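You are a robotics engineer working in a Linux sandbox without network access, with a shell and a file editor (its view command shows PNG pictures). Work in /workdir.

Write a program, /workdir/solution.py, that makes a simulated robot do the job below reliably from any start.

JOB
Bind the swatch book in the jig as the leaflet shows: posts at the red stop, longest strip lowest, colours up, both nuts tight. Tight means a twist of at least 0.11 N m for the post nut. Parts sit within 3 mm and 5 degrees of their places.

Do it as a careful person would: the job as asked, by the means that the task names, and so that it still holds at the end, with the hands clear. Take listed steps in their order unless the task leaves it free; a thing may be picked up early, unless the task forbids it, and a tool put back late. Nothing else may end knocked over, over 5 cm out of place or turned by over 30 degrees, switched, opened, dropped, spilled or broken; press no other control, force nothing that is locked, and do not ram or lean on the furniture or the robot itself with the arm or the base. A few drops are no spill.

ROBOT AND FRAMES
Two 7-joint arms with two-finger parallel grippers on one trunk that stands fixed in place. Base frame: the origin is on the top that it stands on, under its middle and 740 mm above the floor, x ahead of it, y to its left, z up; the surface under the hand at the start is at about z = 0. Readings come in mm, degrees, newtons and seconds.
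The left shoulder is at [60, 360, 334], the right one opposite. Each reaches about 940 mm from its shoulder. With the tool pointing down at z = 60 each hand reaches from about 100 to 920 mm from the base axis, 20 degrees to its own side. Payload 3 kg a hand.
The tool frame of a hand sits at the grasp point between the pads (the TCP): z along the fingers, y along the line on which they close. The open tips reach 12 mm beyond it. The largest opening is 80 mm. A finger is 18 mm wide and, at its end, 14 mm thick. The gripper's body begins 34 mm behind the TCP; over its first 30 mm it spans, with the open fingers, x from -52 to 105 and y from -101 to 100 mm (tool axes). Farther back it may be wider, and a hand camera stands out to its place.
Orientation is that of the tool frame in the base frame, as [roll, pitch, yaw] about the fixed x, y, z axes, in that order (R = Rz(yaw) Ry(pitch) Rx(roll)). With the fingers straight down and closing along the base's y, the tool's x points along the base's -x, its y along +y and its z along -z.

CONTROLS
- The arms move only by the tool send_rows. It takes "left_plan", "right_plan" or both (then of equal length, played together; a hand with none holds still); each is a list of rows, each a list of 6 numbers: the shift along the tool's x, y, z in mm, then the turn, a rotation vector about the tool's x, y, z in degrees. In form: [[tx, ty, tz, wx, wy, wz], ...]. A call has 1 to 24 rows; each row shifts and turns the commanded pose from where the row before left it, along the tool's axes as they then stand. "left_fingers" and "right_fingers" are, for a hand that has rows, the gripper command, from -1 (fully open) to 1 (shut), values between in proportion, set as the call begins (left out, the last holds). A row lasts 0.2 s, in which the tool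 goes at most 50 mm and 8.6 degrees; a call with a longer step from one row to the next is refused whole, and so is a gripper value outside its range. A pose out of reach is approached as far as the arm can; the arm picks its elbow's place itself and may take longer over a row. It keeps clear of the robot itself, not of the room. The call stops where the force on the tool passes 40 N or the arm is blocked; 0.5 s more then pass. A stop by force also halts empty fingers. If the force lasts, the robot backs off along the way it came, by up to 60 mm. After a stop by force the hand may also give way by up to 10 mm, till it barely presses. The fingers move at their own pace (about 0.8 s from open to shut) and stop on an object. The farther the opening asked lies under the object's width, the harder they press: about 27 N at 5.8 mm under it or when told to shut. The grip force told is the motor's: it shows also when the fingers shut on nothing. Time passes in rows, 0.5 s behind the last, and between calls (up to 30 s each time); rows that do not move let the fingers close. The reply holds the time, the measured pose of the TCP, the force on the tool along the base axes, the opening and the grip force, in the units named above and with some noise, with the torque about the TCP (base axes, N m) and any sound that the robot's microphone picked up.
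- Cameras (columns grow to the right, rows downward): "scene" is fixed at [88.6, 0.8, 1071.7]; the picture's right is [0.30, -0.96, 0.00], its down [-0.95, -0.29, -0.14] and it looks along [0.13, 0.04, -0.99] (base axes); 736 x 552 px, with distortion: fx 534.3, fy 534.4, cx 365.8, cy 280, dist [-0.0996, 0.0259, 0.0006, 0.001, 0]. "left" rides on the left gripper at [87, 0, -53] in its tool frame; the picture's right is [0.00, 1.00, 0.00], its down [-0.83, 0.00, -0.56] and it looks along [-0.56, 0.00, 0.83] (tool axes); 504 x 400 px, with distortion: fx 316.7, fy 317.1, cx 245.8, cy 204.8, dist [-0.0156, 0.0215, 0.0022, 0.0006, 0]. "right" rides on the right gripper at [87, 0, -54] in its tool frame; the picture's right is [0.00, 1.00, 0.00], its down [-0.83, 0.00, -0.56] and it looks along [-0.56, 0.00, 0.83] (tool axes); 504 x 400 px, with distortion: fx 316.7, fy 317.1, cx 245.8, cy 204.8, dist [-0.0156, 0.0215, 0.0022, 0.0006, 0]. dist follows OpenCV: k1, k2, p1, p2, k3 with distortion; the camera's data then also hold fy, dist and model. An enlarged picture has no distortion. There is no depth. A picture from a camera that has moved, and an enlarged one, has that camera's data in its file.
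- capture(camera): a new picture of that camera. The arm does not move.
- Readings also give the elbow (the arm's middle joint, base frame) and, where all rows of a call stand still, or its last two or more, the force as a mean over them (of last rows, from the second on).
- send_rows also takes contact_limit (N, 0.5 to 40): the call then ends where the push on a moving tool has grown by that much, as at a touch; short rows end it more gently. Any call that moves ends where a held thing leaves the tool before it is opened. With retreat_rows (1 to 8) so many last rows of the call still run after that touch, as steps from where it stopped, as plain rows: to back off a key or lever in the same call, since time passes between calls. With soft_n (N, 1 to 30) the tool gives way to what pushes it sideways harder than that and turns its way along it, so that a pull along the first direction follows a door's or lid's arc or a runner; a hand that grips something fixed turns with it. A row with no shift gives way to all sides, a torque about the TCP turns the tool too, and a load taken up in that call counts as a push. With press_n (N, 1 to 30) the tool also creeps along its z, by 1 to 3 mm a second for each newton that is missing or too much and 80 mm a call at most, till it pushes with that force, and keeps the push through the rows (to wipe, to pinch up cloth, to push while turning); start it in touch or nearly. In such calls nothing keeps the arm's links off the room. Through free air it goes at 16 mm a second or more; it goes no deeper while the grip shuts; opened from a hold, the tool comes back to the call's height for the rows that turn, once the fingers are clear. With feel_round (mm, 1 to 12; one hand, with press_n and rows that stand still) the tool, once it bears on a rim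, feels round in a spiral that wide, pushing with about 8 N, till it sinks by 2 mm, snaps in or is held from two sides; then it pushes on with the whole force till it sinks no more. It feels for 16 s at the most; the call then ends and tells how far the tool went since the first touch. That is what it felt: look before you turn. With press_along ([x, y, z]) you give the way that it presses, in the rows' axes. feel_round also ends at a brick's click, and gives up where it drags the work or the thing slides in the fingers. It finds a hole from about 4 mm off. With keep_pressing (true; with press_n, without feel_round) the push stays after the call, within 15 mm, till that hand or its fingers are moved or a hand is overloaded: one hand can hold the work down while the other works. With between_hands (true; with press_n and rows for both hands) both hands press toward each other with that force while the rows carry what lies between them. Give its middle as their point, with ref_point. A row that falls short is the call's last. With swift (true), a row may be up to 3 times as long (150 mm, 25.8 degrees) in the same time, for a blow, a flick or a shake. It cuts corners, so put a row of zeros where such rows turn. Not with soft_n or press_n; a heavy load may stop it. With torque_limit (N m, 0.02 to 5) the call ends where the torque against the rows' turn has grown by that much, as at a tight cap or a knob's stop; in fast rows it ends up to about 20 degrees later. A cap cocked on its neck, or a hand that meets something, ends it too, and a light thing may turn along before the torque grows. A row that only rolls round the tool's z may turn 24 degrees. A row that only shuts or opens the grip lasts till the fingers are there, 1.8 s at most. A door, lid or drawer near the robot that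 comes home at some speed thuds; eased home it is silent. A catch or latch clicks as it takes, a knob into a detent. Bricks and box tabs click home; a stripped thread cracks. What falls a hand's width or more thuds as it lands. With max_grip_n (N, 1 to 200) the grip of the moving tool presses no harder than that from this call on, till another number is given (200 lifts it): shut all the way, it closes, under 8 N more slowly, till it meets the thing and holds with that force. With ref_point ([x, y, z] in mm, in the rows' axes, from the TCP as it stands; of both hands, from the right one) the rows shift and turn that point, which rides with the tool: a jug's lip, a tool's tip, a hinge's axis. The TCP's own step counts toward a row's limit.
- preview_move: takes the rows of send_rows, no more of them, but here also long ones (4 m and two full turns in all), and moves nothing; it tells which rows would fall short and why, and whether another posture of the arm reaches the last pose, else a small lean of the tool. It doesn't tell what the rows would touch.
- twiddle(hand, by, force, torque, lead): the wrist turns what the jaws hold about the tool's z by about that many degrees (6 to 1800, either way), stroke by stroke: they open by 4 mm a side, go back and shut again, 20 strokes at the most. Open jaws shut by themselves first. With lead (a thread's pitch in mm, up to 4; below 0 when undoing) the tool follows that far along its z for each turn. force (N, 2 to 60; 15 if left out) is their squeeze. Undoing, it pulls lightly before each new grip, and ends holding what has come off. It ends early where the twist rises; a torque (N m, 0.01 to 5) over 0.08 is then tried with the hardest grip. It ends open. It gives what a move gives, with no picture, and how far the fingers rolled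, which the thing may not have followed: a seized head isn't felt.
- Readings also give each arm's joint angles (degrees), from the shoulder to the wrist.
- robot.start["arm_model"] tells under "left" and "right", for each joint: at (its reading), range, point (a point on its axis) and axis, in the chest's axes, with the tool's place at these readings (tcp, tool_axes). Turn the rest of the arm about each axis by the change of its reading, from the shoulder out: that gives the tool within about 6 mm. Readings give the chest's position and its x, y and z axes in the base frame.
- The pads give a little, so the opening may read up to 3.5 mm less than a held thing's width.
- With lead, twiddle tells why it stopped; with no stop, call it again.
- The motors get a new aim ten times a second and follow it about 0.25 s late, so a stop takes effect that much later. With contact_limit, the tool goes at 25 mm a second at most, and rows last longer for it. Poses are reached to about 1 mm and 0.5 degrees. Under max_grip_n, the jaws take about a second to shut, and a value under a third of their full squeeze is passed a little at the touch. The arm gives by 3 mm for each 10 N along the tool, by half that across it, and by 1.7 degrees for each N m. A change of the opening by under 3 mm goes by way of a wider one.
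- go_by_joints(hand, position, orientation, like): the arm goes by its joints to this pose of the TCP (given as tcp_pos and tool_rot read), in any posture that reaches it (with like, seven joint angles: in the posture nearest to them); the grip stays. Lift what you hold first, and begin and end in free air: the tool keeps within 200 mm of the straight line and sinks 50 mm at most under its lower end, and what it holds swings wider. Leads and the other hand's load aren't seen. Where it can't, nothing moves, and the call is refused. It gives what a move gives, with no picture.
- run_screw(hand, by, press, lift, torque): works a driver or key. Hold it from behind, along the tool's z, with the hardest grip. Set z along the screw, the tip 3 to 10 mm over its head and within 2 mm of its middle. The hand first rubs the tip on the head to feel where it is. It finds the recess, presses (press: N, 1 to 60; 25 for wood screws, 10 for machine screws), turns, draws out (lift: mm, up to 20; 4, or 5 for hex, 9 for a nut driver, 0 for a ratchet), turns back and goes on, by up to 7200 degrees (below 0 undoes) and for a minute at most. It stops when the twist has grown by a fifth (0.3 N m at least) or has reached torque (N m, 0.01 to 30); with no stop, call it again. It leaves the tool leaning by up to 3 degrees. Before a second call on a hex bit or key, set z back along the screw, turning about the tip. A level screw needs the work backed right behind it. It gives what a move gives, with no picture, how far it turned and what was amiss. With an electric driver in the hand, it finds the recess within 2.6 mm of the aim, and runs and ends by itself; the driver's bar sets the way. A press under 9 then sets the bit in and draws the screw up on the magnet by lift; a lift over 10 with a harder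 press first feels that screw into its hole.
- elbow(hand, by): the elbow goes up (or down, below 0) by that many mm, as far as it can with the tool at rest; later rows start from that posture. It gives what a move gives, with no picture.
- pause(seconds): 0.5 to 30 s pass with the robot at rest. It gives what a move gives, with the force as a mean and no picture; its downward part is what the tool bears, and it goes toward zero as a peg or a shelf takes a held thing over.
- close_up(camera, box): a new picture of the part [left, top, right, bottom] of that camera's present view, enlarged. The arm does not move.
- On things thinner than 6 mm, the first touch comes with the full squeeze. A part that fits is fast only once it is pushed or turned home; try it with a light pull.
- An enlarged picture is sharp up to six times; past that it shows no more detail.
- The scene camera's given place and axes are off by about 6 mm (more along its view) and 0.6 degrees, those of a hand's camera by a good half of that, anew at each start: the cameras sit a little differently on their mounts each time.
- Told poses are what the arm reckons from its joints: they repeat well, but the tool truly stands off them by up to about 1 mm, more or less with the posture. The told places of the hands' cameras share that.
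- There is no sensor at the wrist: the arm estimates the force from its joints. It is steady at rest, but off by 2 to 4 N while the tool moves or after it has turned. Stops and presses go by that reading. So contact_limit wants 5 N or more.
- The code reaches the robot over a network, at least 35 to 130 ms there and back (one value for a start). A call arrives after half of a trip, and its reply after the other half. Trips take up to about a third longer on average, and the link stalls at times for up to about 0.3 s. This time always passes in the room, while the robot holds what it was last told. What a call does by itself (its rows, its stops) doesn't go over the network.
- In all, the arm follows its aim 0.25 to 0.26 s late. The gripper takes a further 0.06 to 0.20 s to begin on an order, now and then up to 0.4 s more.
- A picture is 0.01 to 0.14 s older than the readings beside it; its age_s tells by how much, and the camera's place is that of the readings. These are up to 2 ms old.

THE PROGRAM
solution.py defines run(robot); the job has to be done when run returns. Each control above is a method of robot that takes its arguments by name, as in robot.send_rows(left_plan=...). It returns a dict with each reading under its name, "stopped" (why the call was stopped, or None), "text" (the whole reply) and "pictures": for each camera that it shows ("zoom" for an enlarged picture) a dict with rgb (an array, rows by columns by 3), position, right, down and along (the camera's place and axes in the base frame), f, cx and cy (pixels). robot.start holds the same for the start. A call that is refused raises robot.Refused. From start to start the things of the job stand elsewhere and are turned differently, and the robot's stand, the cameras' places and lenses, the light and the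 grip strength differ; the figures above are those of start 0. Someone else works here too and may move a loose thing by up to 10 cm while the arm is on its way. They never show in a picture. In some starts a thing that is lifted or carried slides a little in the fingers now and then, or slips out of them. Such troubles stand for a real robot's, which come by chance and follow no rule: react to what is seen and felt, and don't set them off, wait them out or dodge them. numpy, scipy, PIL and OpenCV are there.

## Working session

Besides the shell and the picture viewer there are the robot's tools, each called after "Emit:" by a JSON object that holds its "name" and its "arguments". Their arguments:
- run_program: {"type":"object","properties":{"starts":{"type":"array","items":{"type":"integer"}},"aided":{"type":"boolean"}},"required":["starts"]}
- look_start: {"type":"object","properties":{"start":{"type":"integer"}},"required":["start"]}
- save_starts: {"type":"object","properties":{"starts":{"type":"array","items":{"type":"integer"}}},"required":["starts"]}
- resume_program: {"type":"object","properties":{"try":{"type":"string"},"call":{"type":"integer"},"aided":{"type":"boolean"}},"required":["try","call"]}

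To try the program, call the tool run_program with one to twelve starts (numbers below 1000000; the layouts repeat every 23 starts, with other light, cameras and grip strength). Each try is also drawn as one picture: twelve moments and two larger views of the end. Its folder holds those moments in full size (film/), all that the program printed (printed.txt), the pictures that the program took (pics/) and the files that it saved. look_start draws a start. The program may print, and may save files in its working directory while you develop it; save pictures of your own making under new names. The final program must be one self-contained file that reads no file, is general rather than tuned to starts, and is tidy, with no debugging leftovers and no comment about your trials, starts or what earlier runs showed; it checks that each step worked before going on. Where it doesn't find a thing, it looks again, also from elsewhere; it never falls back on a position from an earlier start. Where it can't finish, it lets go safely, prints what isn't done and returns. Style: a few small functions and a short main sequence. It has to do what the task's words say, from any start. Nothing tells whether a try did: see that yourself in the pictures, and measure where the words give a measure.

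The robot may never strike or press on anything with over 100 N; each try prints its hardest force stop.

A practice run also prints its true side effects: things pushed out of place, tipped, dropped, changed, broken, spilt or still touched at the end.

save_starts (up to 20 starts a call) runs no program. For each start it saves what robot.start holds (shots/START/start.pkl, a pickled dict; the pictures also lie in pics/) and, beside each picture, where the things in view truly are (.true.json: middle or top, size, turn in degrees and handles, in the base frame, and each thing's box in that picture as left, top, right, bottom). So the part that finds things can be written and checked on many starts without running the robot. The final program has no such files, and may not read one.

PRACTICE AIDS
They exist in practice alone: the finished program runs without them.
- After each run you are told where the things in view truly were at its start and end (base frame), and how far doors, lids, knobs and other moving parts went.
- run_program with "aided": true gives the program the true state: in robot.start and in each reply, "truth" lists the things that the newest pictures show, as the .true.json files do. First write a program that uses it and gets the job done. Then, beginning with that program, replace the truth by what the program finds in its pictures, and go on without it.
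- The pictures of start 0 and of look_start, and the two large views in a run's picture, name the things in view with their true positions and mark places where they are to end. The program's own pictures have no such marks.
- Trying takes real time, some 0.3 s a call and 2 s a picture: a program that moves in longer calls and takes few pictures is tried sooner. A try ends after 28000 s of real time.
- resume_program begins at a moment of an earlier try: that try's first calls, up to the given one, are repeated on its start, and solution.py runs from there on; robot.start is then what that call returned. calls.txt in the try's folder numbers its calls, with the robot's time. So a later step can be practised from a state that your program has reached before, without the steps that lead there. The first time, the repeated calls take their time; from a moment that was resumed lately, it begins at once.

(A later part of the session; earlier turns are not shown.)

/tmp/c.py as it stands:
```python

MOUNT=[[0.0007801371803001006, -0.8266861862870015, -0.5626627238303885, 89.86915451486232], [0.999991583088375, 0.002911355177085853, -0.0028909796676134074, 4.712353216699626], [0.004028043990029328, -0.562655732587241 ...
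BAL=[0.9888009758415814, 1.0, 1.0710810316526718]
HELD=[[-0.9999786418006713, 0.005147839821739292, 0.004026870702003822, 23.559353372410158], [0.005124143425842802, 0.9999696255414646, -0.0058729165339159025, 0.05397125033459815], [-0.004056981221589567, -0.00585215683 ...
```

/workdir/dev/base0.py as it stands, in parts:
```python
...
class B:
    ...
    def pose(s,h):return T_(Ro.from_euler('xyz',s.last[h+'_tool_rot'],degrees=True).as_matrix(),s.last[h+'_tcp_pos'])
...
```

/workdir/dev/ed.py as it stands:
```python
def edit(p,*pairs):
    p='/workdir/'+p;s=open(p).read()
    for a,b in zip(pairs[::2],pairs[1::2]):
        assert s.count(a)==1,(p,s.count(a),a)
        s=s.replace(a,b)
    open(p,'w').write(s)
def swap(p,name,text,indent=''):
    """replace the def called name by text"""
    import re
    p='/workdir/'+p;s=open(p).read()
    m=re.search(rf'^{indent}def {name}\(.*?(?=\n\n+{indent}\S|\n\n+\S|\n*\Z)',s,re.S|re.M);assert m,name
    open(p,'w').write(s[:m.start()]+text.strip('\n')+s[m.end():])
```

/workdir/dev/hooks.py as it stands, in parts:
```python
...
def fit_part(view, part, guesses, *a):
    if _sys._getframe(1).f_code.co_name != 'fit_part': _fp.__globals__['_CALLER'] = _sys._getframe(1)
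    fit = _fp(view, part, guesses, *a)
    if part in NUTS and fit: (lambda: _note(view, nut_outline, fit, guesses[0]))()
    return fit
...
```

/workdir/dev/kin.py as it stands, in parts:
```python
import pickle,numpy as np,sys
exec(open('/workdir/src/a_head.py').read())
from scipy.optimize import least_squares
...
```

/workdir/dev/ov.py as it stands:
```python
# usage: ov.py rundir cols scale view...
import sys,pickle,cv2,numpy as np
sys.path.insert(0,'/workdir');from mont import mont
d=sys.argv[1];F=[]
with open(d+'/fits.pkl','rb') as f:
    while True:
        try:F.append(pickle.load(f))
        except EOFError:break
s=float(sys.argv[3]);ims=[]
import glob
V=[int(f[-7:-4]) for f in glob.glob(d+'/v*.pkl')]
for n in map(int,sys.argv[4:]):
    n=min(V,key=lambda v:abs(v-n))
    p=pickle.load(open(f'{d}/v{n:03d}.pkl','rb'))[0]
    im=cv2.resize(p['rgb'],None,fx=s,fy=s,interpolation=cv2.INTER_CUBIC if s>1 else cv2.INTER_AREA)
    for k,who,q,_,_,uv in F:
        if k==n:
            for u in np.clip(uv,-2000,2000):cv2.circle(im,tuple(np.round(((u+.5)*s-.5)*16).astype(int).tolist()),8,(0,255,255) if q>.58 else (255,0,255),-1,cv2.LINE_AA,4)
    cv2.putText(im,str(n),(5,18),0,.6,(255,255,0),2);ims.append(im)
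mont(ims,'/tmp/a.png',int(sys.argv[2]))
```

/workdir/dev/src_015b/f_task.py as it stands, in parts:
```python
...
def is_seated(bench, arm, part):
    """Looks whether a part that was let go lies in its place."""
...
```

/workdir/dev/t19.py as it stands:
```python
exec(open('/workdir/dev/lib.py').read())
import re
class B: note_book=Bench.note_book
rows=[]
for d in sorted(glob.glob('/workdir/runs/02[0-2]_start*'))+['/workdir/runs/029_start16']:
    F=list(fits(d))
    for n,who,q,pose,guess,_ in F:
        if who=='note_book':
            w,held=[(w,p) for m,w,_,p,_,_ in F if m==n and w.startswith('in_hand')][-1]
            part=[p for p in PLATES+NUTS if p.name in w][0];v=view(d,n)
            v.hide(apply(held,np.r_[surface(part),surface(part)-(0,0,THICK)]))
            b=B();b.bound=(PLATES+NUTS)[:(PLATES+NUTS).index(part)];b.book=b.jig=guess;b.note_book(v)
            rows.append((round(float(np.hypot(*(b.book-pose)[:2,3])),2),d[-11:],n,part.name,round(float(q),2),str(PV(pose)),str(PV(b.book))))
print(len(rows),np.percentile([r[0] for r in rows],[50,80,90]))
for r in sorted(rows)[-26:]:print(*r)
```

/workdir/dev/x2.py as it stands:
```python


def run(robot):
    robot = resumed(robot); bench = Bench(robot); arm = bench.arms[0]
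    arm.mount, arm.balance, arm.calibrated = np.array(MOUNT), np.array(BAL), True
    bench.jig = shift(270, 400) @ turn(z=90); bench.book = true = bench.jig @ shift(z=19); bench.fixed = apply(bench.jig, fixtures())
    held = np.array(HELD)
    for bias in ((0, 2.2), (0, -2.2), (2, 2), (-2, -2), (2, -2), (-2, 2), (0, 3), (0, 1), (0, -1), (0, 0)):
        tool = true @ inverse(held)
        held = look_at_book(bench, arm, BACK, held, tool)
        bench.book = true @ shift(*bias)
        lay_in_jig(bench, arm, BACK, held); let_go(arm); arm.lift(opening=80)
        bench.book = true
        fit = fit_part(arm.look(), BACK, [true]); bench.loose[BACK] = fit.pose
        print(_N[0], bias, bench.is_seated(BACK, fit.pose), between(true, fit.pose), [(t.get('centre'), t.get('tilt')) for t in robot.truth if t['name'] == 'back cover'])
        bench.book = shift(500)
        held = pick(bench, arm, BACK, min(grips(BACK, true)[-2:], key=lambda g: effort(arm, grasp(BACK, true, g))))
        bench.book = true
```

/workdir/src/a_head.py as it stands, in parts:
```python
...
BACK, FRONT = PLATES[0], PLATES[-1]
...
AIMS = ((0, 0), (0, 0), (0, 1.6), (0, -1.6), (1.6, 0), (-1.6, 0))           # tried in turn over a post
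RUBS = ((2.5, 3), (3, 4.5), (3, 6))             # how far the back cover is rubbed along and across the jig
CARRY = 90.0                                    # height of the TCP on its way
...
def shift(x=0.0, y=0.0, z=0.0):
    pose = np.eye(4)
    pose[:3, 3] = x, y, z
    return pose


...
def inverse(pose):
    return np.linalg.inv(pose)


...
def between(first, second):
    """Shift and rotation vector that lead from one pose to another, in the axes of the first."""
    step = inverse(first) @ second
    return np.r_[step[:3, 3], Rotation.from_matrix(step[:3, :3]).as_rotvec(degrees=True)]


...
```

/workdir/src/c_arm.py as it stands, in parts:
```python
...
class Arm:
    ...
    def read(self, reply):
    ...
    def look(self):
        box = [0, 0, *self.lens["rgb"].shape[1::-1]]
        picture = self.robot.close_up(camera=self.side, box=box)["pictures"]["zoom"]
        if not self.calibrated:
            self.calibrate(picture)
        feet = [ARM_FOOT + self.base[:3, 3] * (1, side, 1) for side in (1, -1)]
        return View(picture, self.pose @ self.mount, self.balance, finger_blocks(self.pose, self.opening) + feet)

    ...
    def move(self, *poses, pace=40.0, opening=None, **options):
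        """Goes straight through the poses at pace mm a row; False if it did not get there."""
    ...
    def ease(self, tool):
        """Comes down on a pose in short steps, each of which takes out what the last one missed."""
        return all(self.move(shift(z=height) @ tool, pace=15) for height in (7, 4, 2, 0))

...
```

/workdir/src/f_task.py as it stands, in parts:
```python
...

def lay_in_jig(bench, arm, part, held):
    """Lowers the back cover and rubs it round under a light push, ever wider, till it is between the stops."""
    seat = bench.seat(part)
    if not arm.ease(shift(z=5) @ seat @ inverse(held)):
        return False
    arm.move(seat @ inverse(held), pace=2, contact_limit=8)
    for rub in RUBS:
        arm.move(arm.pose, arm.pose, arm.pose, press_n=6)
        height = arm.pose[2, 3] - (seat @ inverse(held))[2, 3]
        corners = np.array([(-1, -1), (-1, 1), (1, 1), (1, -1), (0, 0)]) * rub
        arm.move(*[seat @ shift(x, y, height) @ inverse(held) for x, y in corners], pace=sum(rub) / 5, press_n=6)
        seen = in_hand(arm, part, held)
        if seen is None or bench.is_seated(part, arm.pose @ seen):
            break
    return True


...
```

Emit:
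{"name": "resume_program", "arguments": {"try": "022_start17", "call": 34, "aided": true}}

```text
start 17: the program crashed; ended at 283 s after 151 calls; force stops 0; side effects: none; picture: runs/031_start17/film.png
truly, at the start (base frame, mm): back cover middle [395.0, 445.0, 28.0], turned 173.0 degrees; colour strip middle [316.0, -9.0, 11.0], turned -8.0 degrees; colour strip middle [279.0, 790.0, 14.0], turned -2.0 degrees; colour strip middle [270.0, 625.0, 14.0], turned 0.0 degrees; colour strip middle [270.0, 700.0, 14.0], turned 0.0 degrees; colour strip middle [270.0, 175.0, 14.0], turned 0.0 degrees; colour strip middle [267.0, 93.0, 14.0], turned -3.0 degrees; colour strip middle [270.0, 550.0, 14.0], turned 0.0 degrees; front cover middle [302.0, 245.0, 13.0], turned -2.0 degrees; post nut middle [419.0, 260.0, 12.0], turned -77.0 degrees; post nut middle [378.0, 174.0, 12.0], turned 174.0 degrees; green ink can middle [635.0, 70.0, 46.0], turned -87.0 degrees; leaflet middle [604.0, 400.0, 133.0], turned -90.0 degrees; orange ink can middle [645.0, -65.0, 46.0], turned -80.0 degrees; keeper bar middle [335.0, -110.0, 15.0], turned 0.0 degrees; thumb nut middle [400.0, -190.0, 13.0], turned -180.0 degrees
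truly, at the end (base frame, mm): back cover middle [270.0, 399.0, 35.0], turned -90.0 degrees; colour strip middle [316.0, -9.0, 11.0], turned -8.0 degrees; colour strip middle [279.0, 790.0, 14.0], turned -2.0 degrees; colour strip middle [270.0, 625.0, 14.0], turned 0.0 degrees; colour strip middle [270.0, 700.0, 14.0], turned 0.0 degrees; colour strip middle [270.0, 175.0, 14.0], turned 0.0 degrees; colour strip middle [267.0, 93.0, 14.0], turned -3.0 degrees; colour strip middle [270.0, 550.0, 14.0], turned 0.0 degrees; front cover middle [302.0, 245.0, 13.0], turned -2.0 degrees; post nut middle [419.0, 260.0, 12.0], turned -77.0 degrees; leaflet middle [604.0, 400.0, 133.0], turned -90.0 degrees; rubber wheel middle [403.0, -591.0, 22.0], turned -90.0 degrees; brush wheel middle [403.0, -511.0, 22.0], turned -90.0 degrees
15 (0, 2.2) True [ 0.09  0.32  0.46 -0.58 -0.35 -0.34] [([269.0, 400.0, 35.0], 0)]
40 (0, -2.2) False [-0.2  -2.27  3.67 -7.01  1.73 -1.83] [([271.0, 400.0, 36.0], 2)]
67 (2, 2) True [ 0.75  0.53  0.13 -0.91  0.03 -0.46] [([269.0, 401.0, 35.0], 0)]
92 (-2, -2) False [-0.18 -1.67  4.24 -6.35  1.92 -2.03] [([271.0, 400.0, 36.0], 1)]
116 (2, -2) True [ 1.06 -0.72  0.35 -0.53 -0.1  -0.41] [([271.0, 401.0, 35.0], 0)]
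Traceback (most recent call last):
  File "solution.py", line 1506, in run
    fit = fit_part(arm.look(), BACK, [true]); bench.loose[BACK] = fit.pose
                                                                  ^^^^^^^^
AttributeError: 'NoneType' object has no attribute 'pose'
```

```bash
cd /workdir && awk '{n=substr($1,2)+0; if(n>=23&&n<=42||n>=125)print}' runs/031_start17/log.txt | grep -v "ease<" | cut -c1-260; python dev/t19.py | grep -v "start12" | tail -16; python dev/ov.py runs/031_start17 3 1 $(ls runs/031_start17/v*.pkl | sed -E 's/.*v0*([0-9]+).pkl/\1/' | awk '($1>28&&$1<=40)||$1>140' | tr '\n' ' ')
```

```text
[23 120s]    fingers<pick l [270.7, 446.5, 41.3] [180.0, 0.7, 179.3] F [2.2, 1.3, 1.6] w 56.9 q [-26, 12, 24, 167, 107, -5, -110]   
[24 122s]    pick l [269.5, 445.7, 71.2] [179.9, 0.7, 179.3] F [1.7, 1.5, -0.1] w 56.9 q [-68, 14, 60, 161, 132, -16, -143]   
[25 122s]   FIT in_hand back cover view 25 [268.52 399.99  49.49  89.43   0.78] q 0.71 moved [ 0.87 -0.47 -0.01 -0.41  0.21 -0.11]
[25 122s] >> pick left1 back cover -> [  0.68 -45.76  21.62 -90.13 179.75]
[26 124s]    glide<travel<look_at_book l [305.6, 391.5, 84.7] [179.8, -0.2, 179.7] F [0.0, 1.8, 0.5] w 56.9 q [-58, 17, 63, 156, 136, -22, -135]   
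[27 124s]   FIT in_hand back cover view 27 [304.45 345.74  63.22  89.84   0.54] q 0.79 moved [-0.09  0.15  0.3   0.39  0.09  0.  ]
[27 124s]   FIT note_book view 27 [270.43 400.45   0.01  89.56   0.03] q 0.79 moved [ 0.45  3.57  0.01  0.03  0.01 -0.44]
[27 124s] >> look_at_book left1 back cover -> [  0.84 -45.84  21.32 -90.13 179.53]
[32 130s]    lay_in_jig l [273.3, 445.6, 43.2] [-180.0, 0.7, 179.7] F [-0.5, -0.2, 0.5] w 56.9 q [-37, 14, 33, 165, 114, -8, -118] {'contact_limit': 8} ["stopped in row 3 (left hand): the force on the tool changed by as much as was asked; the commanded pose no
[33 131s]    lay_in_jig l [272.9, 445.2, 43.4] [179.5, 0.5, 179.6] F [0.2, -0.3, -0.2] w 56.9 q [-34, 13, 32, 165, 113, -8, -118] {'press_n': 6}  
[34 136s]    lay_in_jig l [271.7, 446.8, 39.6] [-179.6, 0.0, -179.7] F [-3.4, 0.5, 4.7] w 56.9 q [-38, 15, 34, 165, 112, -8, -116] {'press_n': 6}  
[35 137s]    lay_in_jig l [271.7, 446.3, 39.7] [-179.7, 0.1, -179.7] F [-2.7, 1.0, 2.8] w 56.9 q [-37, 14, 33, 165, 112, -8, -116] {'press_n': 6}  
[36 137s]   FIT in_hand back cover view 36 [272.23 400.36  20.97  91.19   2.53] q 0.61 moved [-0.02 -1.08  2.36 -2.71 -0.15  0.74]
[36 137s] >> lay_in_jig left1 back cover -> True
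[37 139s]    fingers<let_go l [273.2, 446.2, 40.4] [179.6, 0.3, -179.7] F [0.6, 0.4, -0.3] w 65.9 q [-31, 14, 28, 165, 112, -7, -115]   
[38 140s]    lift<let_go l [273.6, 445.9, 89.9] [179.8, 0.1, -179.9] F [0.2, -0.4, -1.1] w 65.9 q [-83, 15, 74, 160, 136, -21, -147]   
[39 142s]    lift l [273.6, 445.9, 89.9] [179.9, 0.1, -179.8] F [0.6, -0.6, -1.3] w 80.0 q [-83, 15, 74, 160, 136, -21, -147]   
[40 142s]   FIT run back cover view 40 [272.27 399.8   22.67  88.27   7.22] q 0.59 moved [-0.2  -2.27  3.67 -7.01  1.73 -1.83]
[41 143s]    pick l [266.9, 447.5, 71.3] [-178.5, 7.3, 178.1] F [-0.6, 0.5, -1.1] w 69.8 q [-84, 9, 72, 165, 133, -7, -148]   
[42 143s]   FIT sight back cover view 42 [271.54 399.91  21.7   90.24   1.69] q 0.62 moved [ 0.11  0.84 -0.88  5.54 -0.89  2.09]
[125 246s]    pick l [271.4, 447.4, 72.5] [-179.2, 5.1, 178.7] F [-2.0, -0.2, -1.6] w 56.9 q [-75, 10, 64, 163, 136, -10, -149]   
[126 246s]   FIT in_hand back cover view 126 [271.25 401.63  50.24  89.33   0.41] q 0.73 moved [ 0.13  0.11 -1.2   4.84 -0.85  0.9 ]
[126 246s] >> pick left1 back cover -> [  1.1  -45.45  22.89 -90.7  175.19]
[127 248s]    glide<travel<look_at_book l [302.0, 390.2, 84.8] [-179.4, 5.0, 178.9] F [-0.5, -0.7, -0.7] w 56.9 q [-63, 10, 67, 160, 139, -14, -138]   
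[128 248s]   FIT in_hand back cover view 128 [302.25 344.5   62.24  89.7    0.37] q 0.82 moved [-0.   -0.26 -0.14 -0.14 -0.11  0.16]
[128 248s]   FIT note_book view 128 [270.48 400.45  -0.16  89.52   0.03] q 0.73 moved [ 0.45  3.52 -0.16  0.03  0.02 -0.48]
[128 248s] >> look_at_book left1 back cover -> [  0.85 -45.44  23.05 -90.86 175.32]
[133 254s]    lay_in_jig l [268.0, 443.9, 45.0] [-179.1, 4.3, 179.0] F [0.5, 2.2, 5.9] w 56.9 q [-26, 11, 19, 164, 129, -3, -137] {'contact_limit': 8} ["stopped in row 2 (left hand): the force on the tool changed by as much as was asked; the commanded pose now
[134 255s]    lay_in_jig l [267.5, 443.5, 45.0] [-179.3, 4.7, 179.0] F [1.8, 1.1, 10.5] w 56.9 q [-22, 10, 16, 164, 131, -2, -139] {'press_n': 6}  
[135 261s]    lay_in_jig l [269.2, 445.2, 43.2] [-179.6, 4.6, 179.5] F [0.9, 4.8, -0.3] w 56.9 q [-20, 11, 13, 164, 132, -2, -140] {'press_n': 6}  
[136 262s]    lay_in_jig l [268.9, 445.2, 43.1] [-179.5, 4.6, 179.5] F [3.3, 8.2, 3.3] w 56.9 q [-20, 11, 13, 164, 132, -2, -140] {'press_n': 6}  
[137 262s]   FIT in_hand back cover view 137 [268.17 399.59  21.49  90.24   1.58] q 0.74 moved [ 0.05  1.3   1.04  1.51 -0.18 -0.08]
[138 263s]    lay_in_jig l [268.5, 445.0, 42.0] [-179.2, 4.6, 179.2] F [4.0, 7.4, 10.1] w 57.3 q [-20, 11, 13, 164, 131, -2, -139] {'press_n': 6}  
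[139 268s]    lay_in_jig l [270.6, 445.1, 39.0] [-179.6, 4.6, 178.9] F [1.0, 6.7, -3.0] w 56.9 q [-16, 12, 9, 163, 133, -1, -141] {'press_n': 6}  
[140 269s]    lay_in_jig l [269.4, 444.7, 38.4] [-179.8, 4.6, 179.2] F [2.7, 14.3, 2.3] w 56.9 q [-14, 12, 6, 163, 135, -1, -143] {'press_n': 6}  
[141 269s]   FIT in_hand back cover view 141 [272.09 399.15  15.86  90.9    8.55] q 0.57 moved [-0.02 -2.33  0.35 -8.56 -0.15  0.93]
[142 271s]    lay_in_jig l [269.1, 444.9, 37.1] [-179.7, 4.6, 179.1] F [2.8, 15.9, 4.4] w 56.9 q [-13, 12, 6, 163, 135, 0, -143] {'press_n': 6}  
[143 276s]    lay_in_jig l [269.7, 444.7, 36.4] [-179.4, 4.5, 179.0] F [1.0, 11.5, 7.0] w 56.9 q [-14, 13, 7, 163, 132, 0, -140] {'press_n': 6}  
[144 277s]    lay_in_jig l [268.7, 444.8, 36.6] [-179.4, 4.6, 179.5] F [5.6, 16.2, 5.3] w 56.9 q [-13, 12, 6, 163, 133, 0, -141] {'press_n': 6}  
[145 277s]   FIT in_hand back cover view 145 [272.1  399.15  15.63  90.06   8.24] q 0.57 moved [ 0.03 -2.83  1.61 -8.28  0.15 -0.24]
[145 277s] >> lay_in_jig left1 back cover -> True
[146 280s]    fingers<let_go l [268.6, 445.1, 36.6] [-179.4, 4.6, 179.4] F [0.4, 0.1, 0.2] w 65.9 q [-13, 12, 6, 163, 133, 0, -141]   
[147 282s]    lift<let_go l [267.4, 441.1, 88.1] [-179.2, 4.4, 179.4] F [1.0, 1.0, -0.6] w 65.9 q [-95, 12, 86, 164, 136, -15, -147]   
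[148 283s]    lift l [267.2, 441.1, 89.5] [-179.2, 4.3, 179.4] F [0.5, 1.7, 0.0] w 80.0 q [-97, 12, 88, 164, 136, -16, -148]   
[149 283s]   FIT run back cover view 149 [270.4  399.36  21.86  88.47   6.81] q 0.42 moved [-0.64 -0.4   2.86 -6.69  1.24 -1.6 ]
177 [0.1 0.3 1.1]
0.37 021_start23 334 red strip 0.47 [271.1   1.   18.9  89.9   0. ] [270.9   1.3  19.   89.8   0. ]
0.58 021_start11 295 red strip 0.5 [270.5   0.7  18.8  89.9   0. ] [271.1   0.9  19.1  90.    0. ]
0.63 021_start29 158 purple strip 0.7 [269.2 300.6  18.9  90.1   0. ] [268.6 300.8  19.   89.8   0. ]
0.65 /021_start2 277 front cover 0.53 [270.  299.6  18.9  89.9   0. ] [270.7 299.4  19.   90.1   0. ]
0.74 021_start23 117 blue strip 0.46 [269.4   0.6  18.9  90.    0. ] [268.7   0.3  19.   89.9   0. ]
0.93 022_start17 216 yellow strip 0.47 [270.9 399.7  19.   89.3   0. ] [270.3 400.4  18.8  89.2   0. ]
1.0 /021_start7 329 front cover 0.62 [270.6 298.5  18.8  90.    0. ] [270.7 297.5  19.   89.9   0. ]
1.26 /020_start5 87 blue strip 0.45 [270.    0.7  19.   89.8   0. ] [270.9  -0.2  18.8  89.6   0. ]
4.14 029_start16 77 blue strip 0.25 [268.9 302.4  19.1  90.2   0. ] [267.7 298.4  19.1  90.1   0. ]
4.66 029_start16 201 blue strip 0.23 [268.1 302.6  19.   90.2   0. ] [267.8 297.9  19.   90.1   0. ]
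4.74 029_start16 139 blue strip 0.28 [268.7 302.6  19.   90.2   0. ] [267.  298.2  19.1  90.    0. ]
```

View /tmp/a.png

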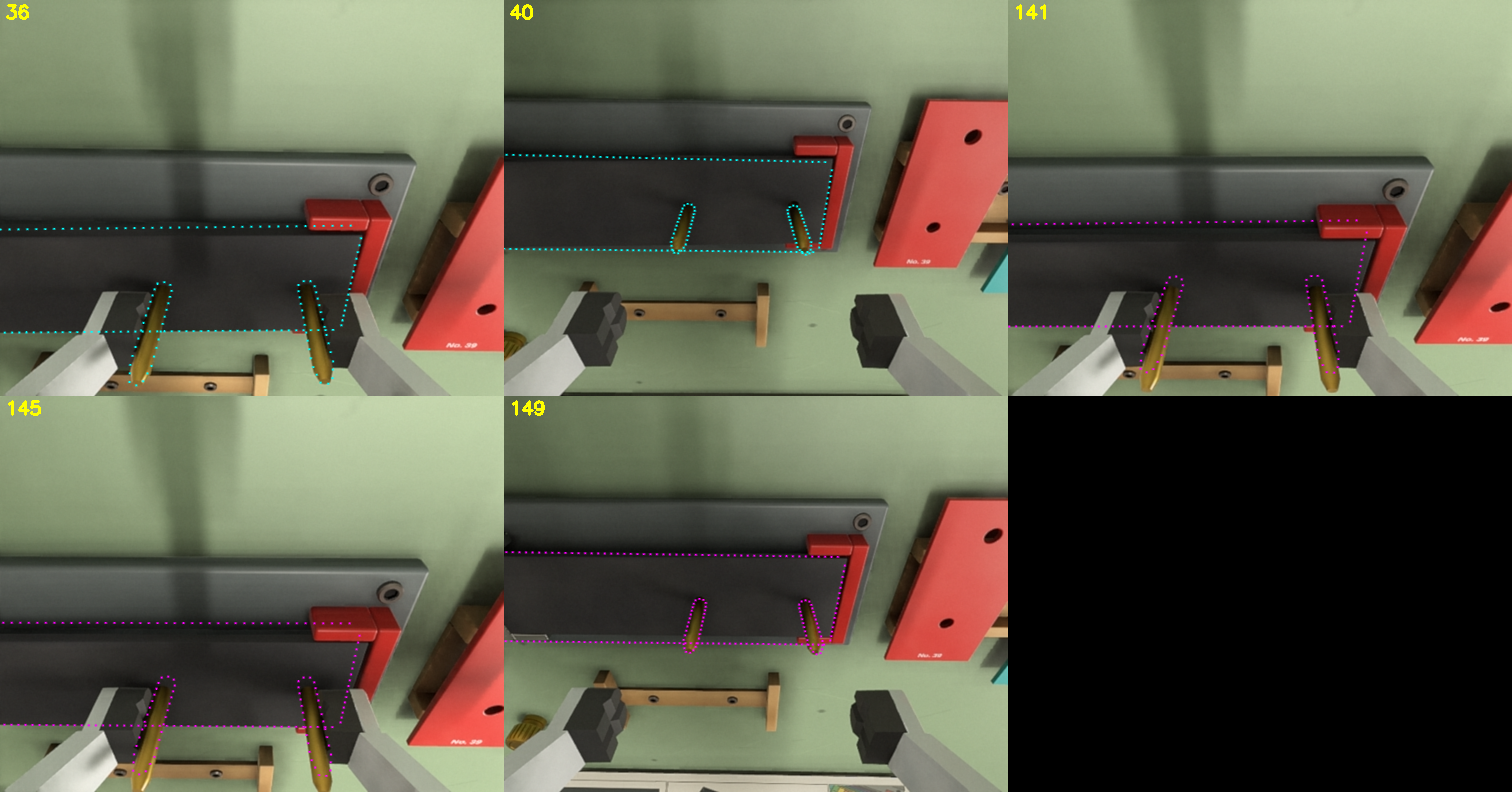

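```bash
cd /workdir && for d in runs/01[3-9]_* runs/02[0-2]_*; do [ -f $d/log.txt ] || continue; echo "$(basename $d) lays=$(grep -c '>> lay_in_jig' $d/log.txt) $(grep -m1 'FIT note_book' $d/log.txt | sed -E 's/.*view [0-9]+ //; s/ moved.*//') | $(awk '/===== purple/{exit} /FIT sight back/{l=$0} END{print l}' $d/log.txt | sed -E 's/.*view //; s/ moved.*//')"; done; ls runs/022_start13 | grep -v pkl
```

```text
013_start5 lays=0  | 
014_start7 lays=0  | 
015_start0 lays=1 [270.31  -0.25   0.12  90.07   0.04] q 0.76 | 35 [269.95  -0.74  20.22  90.26   0.21] q 0.67
015_start2 lays=1 [270.32 300.97  -0.12  90.18   0.01] q 0.98 | 49 [270.26 300.92  20.05  90.24   0.32] q 0.71
015_start3 lays=1 [270.08 400.02  -0.34  89.94   0.  ] q 0.91 | 43 [269.18 400.69  19.44  89.28   1.27] q 0.84
015_start4 lays=1 [270.98 299.7   -0.01  90.31   0.  ] q 0.78 | 43 [270.82 300.66  19.12  90.43   0.68] q 0.83
015_start6 lays=2 [270.27 299.87  -0.13  90.03   0.01] q 0.62 | 117 [270.89 300.    20.77  90.16   0.19] q 0.66
015_start8 lays=1 [270.63 400.64   0.09  90.22   0.01] q 0.86 | 42 [270.75 400.96  20.48  90.02   0.32] q 0.82
016_start0 lays=0  | 
016_start7 lays=0  | 
017_start0 lays=0  | 
017_start7 lays=0  | 
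018_start2 lays=1 [270.54 299.64  -0.03  90.21   0.01] q 0.89 | 60 [271.11 299.72  19.93  90.03   0.64] q 0.66
018_start3 lays=1 [270.17 400.08  -0.38  90.03   0.  ] q 0.92 | 45 [270.88 400.26  20.22  90.02   0.68] q 0.83
018_start4 lays=1 [270.81 299.63   0.06  90.11   0.  ] q 0.89 | 45 [270.52 299.31  19.77  90.2    0.99] q 0.81
018_start6 lays=2 [270.51 299.76  -0.18  90.21   0.01] q 0.76 | 66 [270.89 299.13  20.1   90.27   0.32] q 0.64
018_start7 lays=1 [270.67 299.71  -0.34  90.21   0.  ] q 0.92 | 49 [271.   300.25  19.9   89.51   0.66] q 0.65
018_start8 lays=1 [270.71 400.47  -0.19  90.3    0.01] q 0.85 | 42 [271.02 400.87  19.74  90.     0.87] q 0.75
019_start8 lays=0  | 
020_start1 lays=1 [269.77   0.01   0.07  90.05   0.02] q 0.74 | 37 [270.26   0.21  19.65  90.16   0.48] q 0.82
020_start10 lays=1 [270.38 100.57   0.43  89.75   0.02] q 0.85 | 37 [271.24 101.25  20.37  89.48   0.58] q 0.74
020_start11 lays=1 [269.66   0.33  -0.3   90.04   0.01] q 0.81 | 42 [269.31   1.11  19.13  89.38   1.13] q 0.65
020_start3 lays=1 [269.87 399.89  -0.32  89.99   0.  ] q 0.92 | 46 [269.88 400.71  19.6   89.26   1.11] q 0.78
020_start5 lays=1 [270.64  -0.01  -0.23  89.74   0.01] q 0.90 | 37 [271.09   0.51  19.41  89.92   0.97] q 0.73
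020_start8 lays=1 [270.67 400.38   0.09  90.16   0.02] q 0.87 | 44 [271.   401.07  20.87  89.89   0.11] q 0.74
021_start11 lays=1 [269.85   0.41  -0.11  90.04   0.01] q 0.79 | 38 [269.07   0.89  19.26  89.72   1.47] q 0.79
021_start2 lays=1 [269.66 299.52  -0.41  90.03   0.05] q 0.75 | 46 [269.94 299.51  19.9   90.04   0.88] q 0.81
021_start23 lays=1 [270.32   0.74  -0.02  90.02   0.01] q 0.75 | 36 [270.9    1.11  19.94  90.13   0.43] q 0.71
021_start29 lays=2 [270.27 299.58   0.11  90.11   0.01] q 0.81 | 133 [269.01 301.39  19.66  89.91   1.13] q 0.77
021_start4 lays=1 [270.8  300.25   0.04  90.27   0.  ] q 0.78 | 47 [271.02 299.35  20.56  89.8    0.99] q 0.59
021_start7 lays=1 [270.05 298.77  -0.53  90.15   0.04] q 0.72 | 44 [270.28 299.87  19.42  89.48   1.04] q 0.74
022_start12 lays=15 [266.05 301.43   0.11  89.96   0.  ] q 0.45 | 421 [269.24 299.85  21.28  90.99   3.41] q 0.81
022_start13 lays=1 [270.02  -0.61  -0.38  89.92   0.01] q 0.86 | 37 [270.29  -0.27  19.8   90.03   0.76] q 0.71
022_start14 lays=1 [270.61 400.19  -0.    90.11   0.01] q 0.85 | 47 [271.52 400.49  20.46  89.89   0.08] q 0.70
022_start15 lays=1 [269.81 400.26  -0.22  90.06   0.01] q 0.97 | 67 [268.88 400.52  19.59  89.81   1.14] q 0.73
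022_start16 lays=1 [268.55 301.22  -0.19  90.37   0.01] q 1.00 | 49 [268.4  300.28  20.07  90.45   0.93] q 0.63
022_start17 lays=1 [269.75 399.94  -0.03  89.18   0.01] q 1.00 | 45 [270.2  399.27  19.76  89.46   0.69] q 0.77
calls.txt
film
film.png
log.txt
pics
printed.txt
solution.py
```

```bash
cd /workdir && cat > /tmp/e.py <<'E'
exec(open('/workdir/dev/ed.py').read())
edit('src/a_head.py','''RUBS = ((2.5, 3), (3, 4.5), (3, 6))             #''','''RUBS = ((2.5, 3), (3, 5))                       #''')
swap('src/f_task.py','lay_in_jig','''
def lay_in_jig(bench, arm, part, held):
    """Lowers the back cover and rubs it round under a light push, so that it drops between the stops."""
    seat = bench.seat(part)
    if not arm.ease(shift(z=5) @ seat @ inverse(held)):
        return False
    arm.move(seat @ inverse(held), pace=2, contact_limit=8)
    for rub in RUBS:
        arm.move(arm.pose, arm.pose, arm.pose, press_n=6)
        height = arm.pose[2, 3] - (seat @ inverse(held))[2, 3]
        corners = np.array([(-1, -1), (-1, 1), (1, 1), (1, -1), (0, 0)]) * rub
        arm.move(*[seat @ shift(x, y, height) @ inverse(held) for x, y in corners], pace=sum(rub) / 5, press_n=6)
    return True
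''')
edit('dev/x2.py','''        fit = fit_part(arm.look(), BACK, [true]); bench.loose[BACK] = fit.pose
        print(_N[0], bias, bench.is_seated(BACK, fit.pose), between(true, fit.pose),''','''        fit = fit_part(arm.look(), BACK, [true]); bench.loose[BACK] = true
        print(_N[0], bias, fit and bench.is_seated(BACK, fit.pose), fit and between(true, fit.pose),''')
E
python /tmp/e.py && dev/mkd.sh dev/rs.py /tmp/c.py dev/x2.py
```

```text
(no output)
```

Emit:
{"name": "resume_program", "arguments": {"try": "022_start17", "call": 34, "aided": true}}

```text
start 17: the program ran to its end; ended at 478 s after 278 calls; force stops 0; side effects: book back is still touched; picture: runs/032_start17/film.png
truly, at the start (base frame, mm): back cover middle [395.0, 445.0, 28.0], turned 173.0 degrees; colour strip middle [316.0, -9.0, 11.0], turned -8.0 degrees; colour strip middle [279.0, 790.0, 14.0], turned -2.0 degrees; colour strip middle [270.0, 625.0, 14.0], turned 0.0 degrees; colour strip middle [270.0, 700.0, 14.0], turned 0.0 degrees; colour strip middle [270.0, 175.0, 14.0], turned 0.0 degrees; colour strip middle [267.0, 93.0, 14.0], turned -3.0 degrees; colour strip middle [270.0, 550.0, 14.0], turned 0.0 degrees; front cover middle [302.0, 245.0, 13.0], turned -2.0 degrees; post nut middle [419.0, 260.0, 12.0], turned -77.0 degrees; post nut middle [378.0, 174.0, 12.0], turned 174.0 degrees; green ink can middle [635.0, 70.0, 46.0], turned -87.0 degrees; leaflet middle [604.0, 400.0, 133.0], turned -90.0 degrees; orange ink can middle [645.0, -65.0, 46.0], turned -80.0 degrees; keeper bar middle [335.0, -110.0, 15.0], turned 0.0 degrees; thumb nut middle [400.0, -190.0, 13.0], turned -180.0 degrees
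truly, at the end (base frame, mm): back cover middle [270.0, 400.0, 64.0], turned -90.0 degrees; colour strip middle [316.0, -9.0, 11.0], turned -8.0 degrees; colour strip middle [279.0, 790.0, 14.0], turned -2.0 degrees; colour strip middle [270.0, 625.0, 14.0], turned 0.0 degrees; colour strip middle [270.0, 700.0, 14.0], turned 0.0 degrees; colour strip middle [270.0, 175.0, 14.0], turned 0.0 degrees; colour strip middle [267.0, 93.0, 14.0], turned -3.0 degrees; colour strip middle [270.0, 550.0, 14.0], turned 0.0 degrees; front cover middle [302.0, 245.0, 13.0], turned -2.0 degrees; post nut middle [419.0, 260.0, 12.0], turned -77.0 degrees; leaflet middle [604.0, 400.0, 133.0], turned -90.0 degrees; rubber wheel middle [403.0, -591.0, 22.0], turned -90.0 degrees; brush wheel middle [403.0, -511.0, 22.0], turned -90.0 degrees
17 (0, 2.2) True [-0.96  0.33  1.02 -0.43 -0.49 -0.29] [([269.0, 399.0, 35.0], 0)]
46 (0, -2.2) False [ 0.1  -3.    3.35 -4.06  1.69 -0.2 ] [([273.0, 400.0, 36.0], 1)]
73 (2, 2) True [ 0.63 -0.55  0.07 -1.   -0.19 -0.33] [([270.0, 401.0, 35.0], 0)]
100 (-2, -2) False [-2.37 -2.47  3.21 -6.47  1.27 -1.33] [([272.0, 398.0, 36.0], 1)]
129 (2, -2) False [ 0.84 -1.6   2.03 -4.92  0.97 -1.56] [([271.0, 401.0, 35.0], 0)]
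156 (-2, 2) False [ 0.2   1.61  2.04  3.27 -0.29  1.14] [([269.0, 400.0, 36.0], 4)]
183 (0, 3) False [ 0.74  3.05  1.82  3.35 -0.29  0.4 ] [([268.0, 400.0, 36.0], 4)]
210 (0, 1) False [ 0.2  -0.29  2.53 -4.95  1.04 -1.61] [([270.0, 400.0, 35.0], 0)]
239 (0, -1) True [ 0.2  -0.73  0.16 -0.45 -0.05 -0.42] [([271.0, 400.0, 35.0], 0)]
266 (0, 0) True [ 0.39 -0.64  0.13 -0.79 -0.14 -0.33] [([270.0, 400.0, 35.0], 0)]
```

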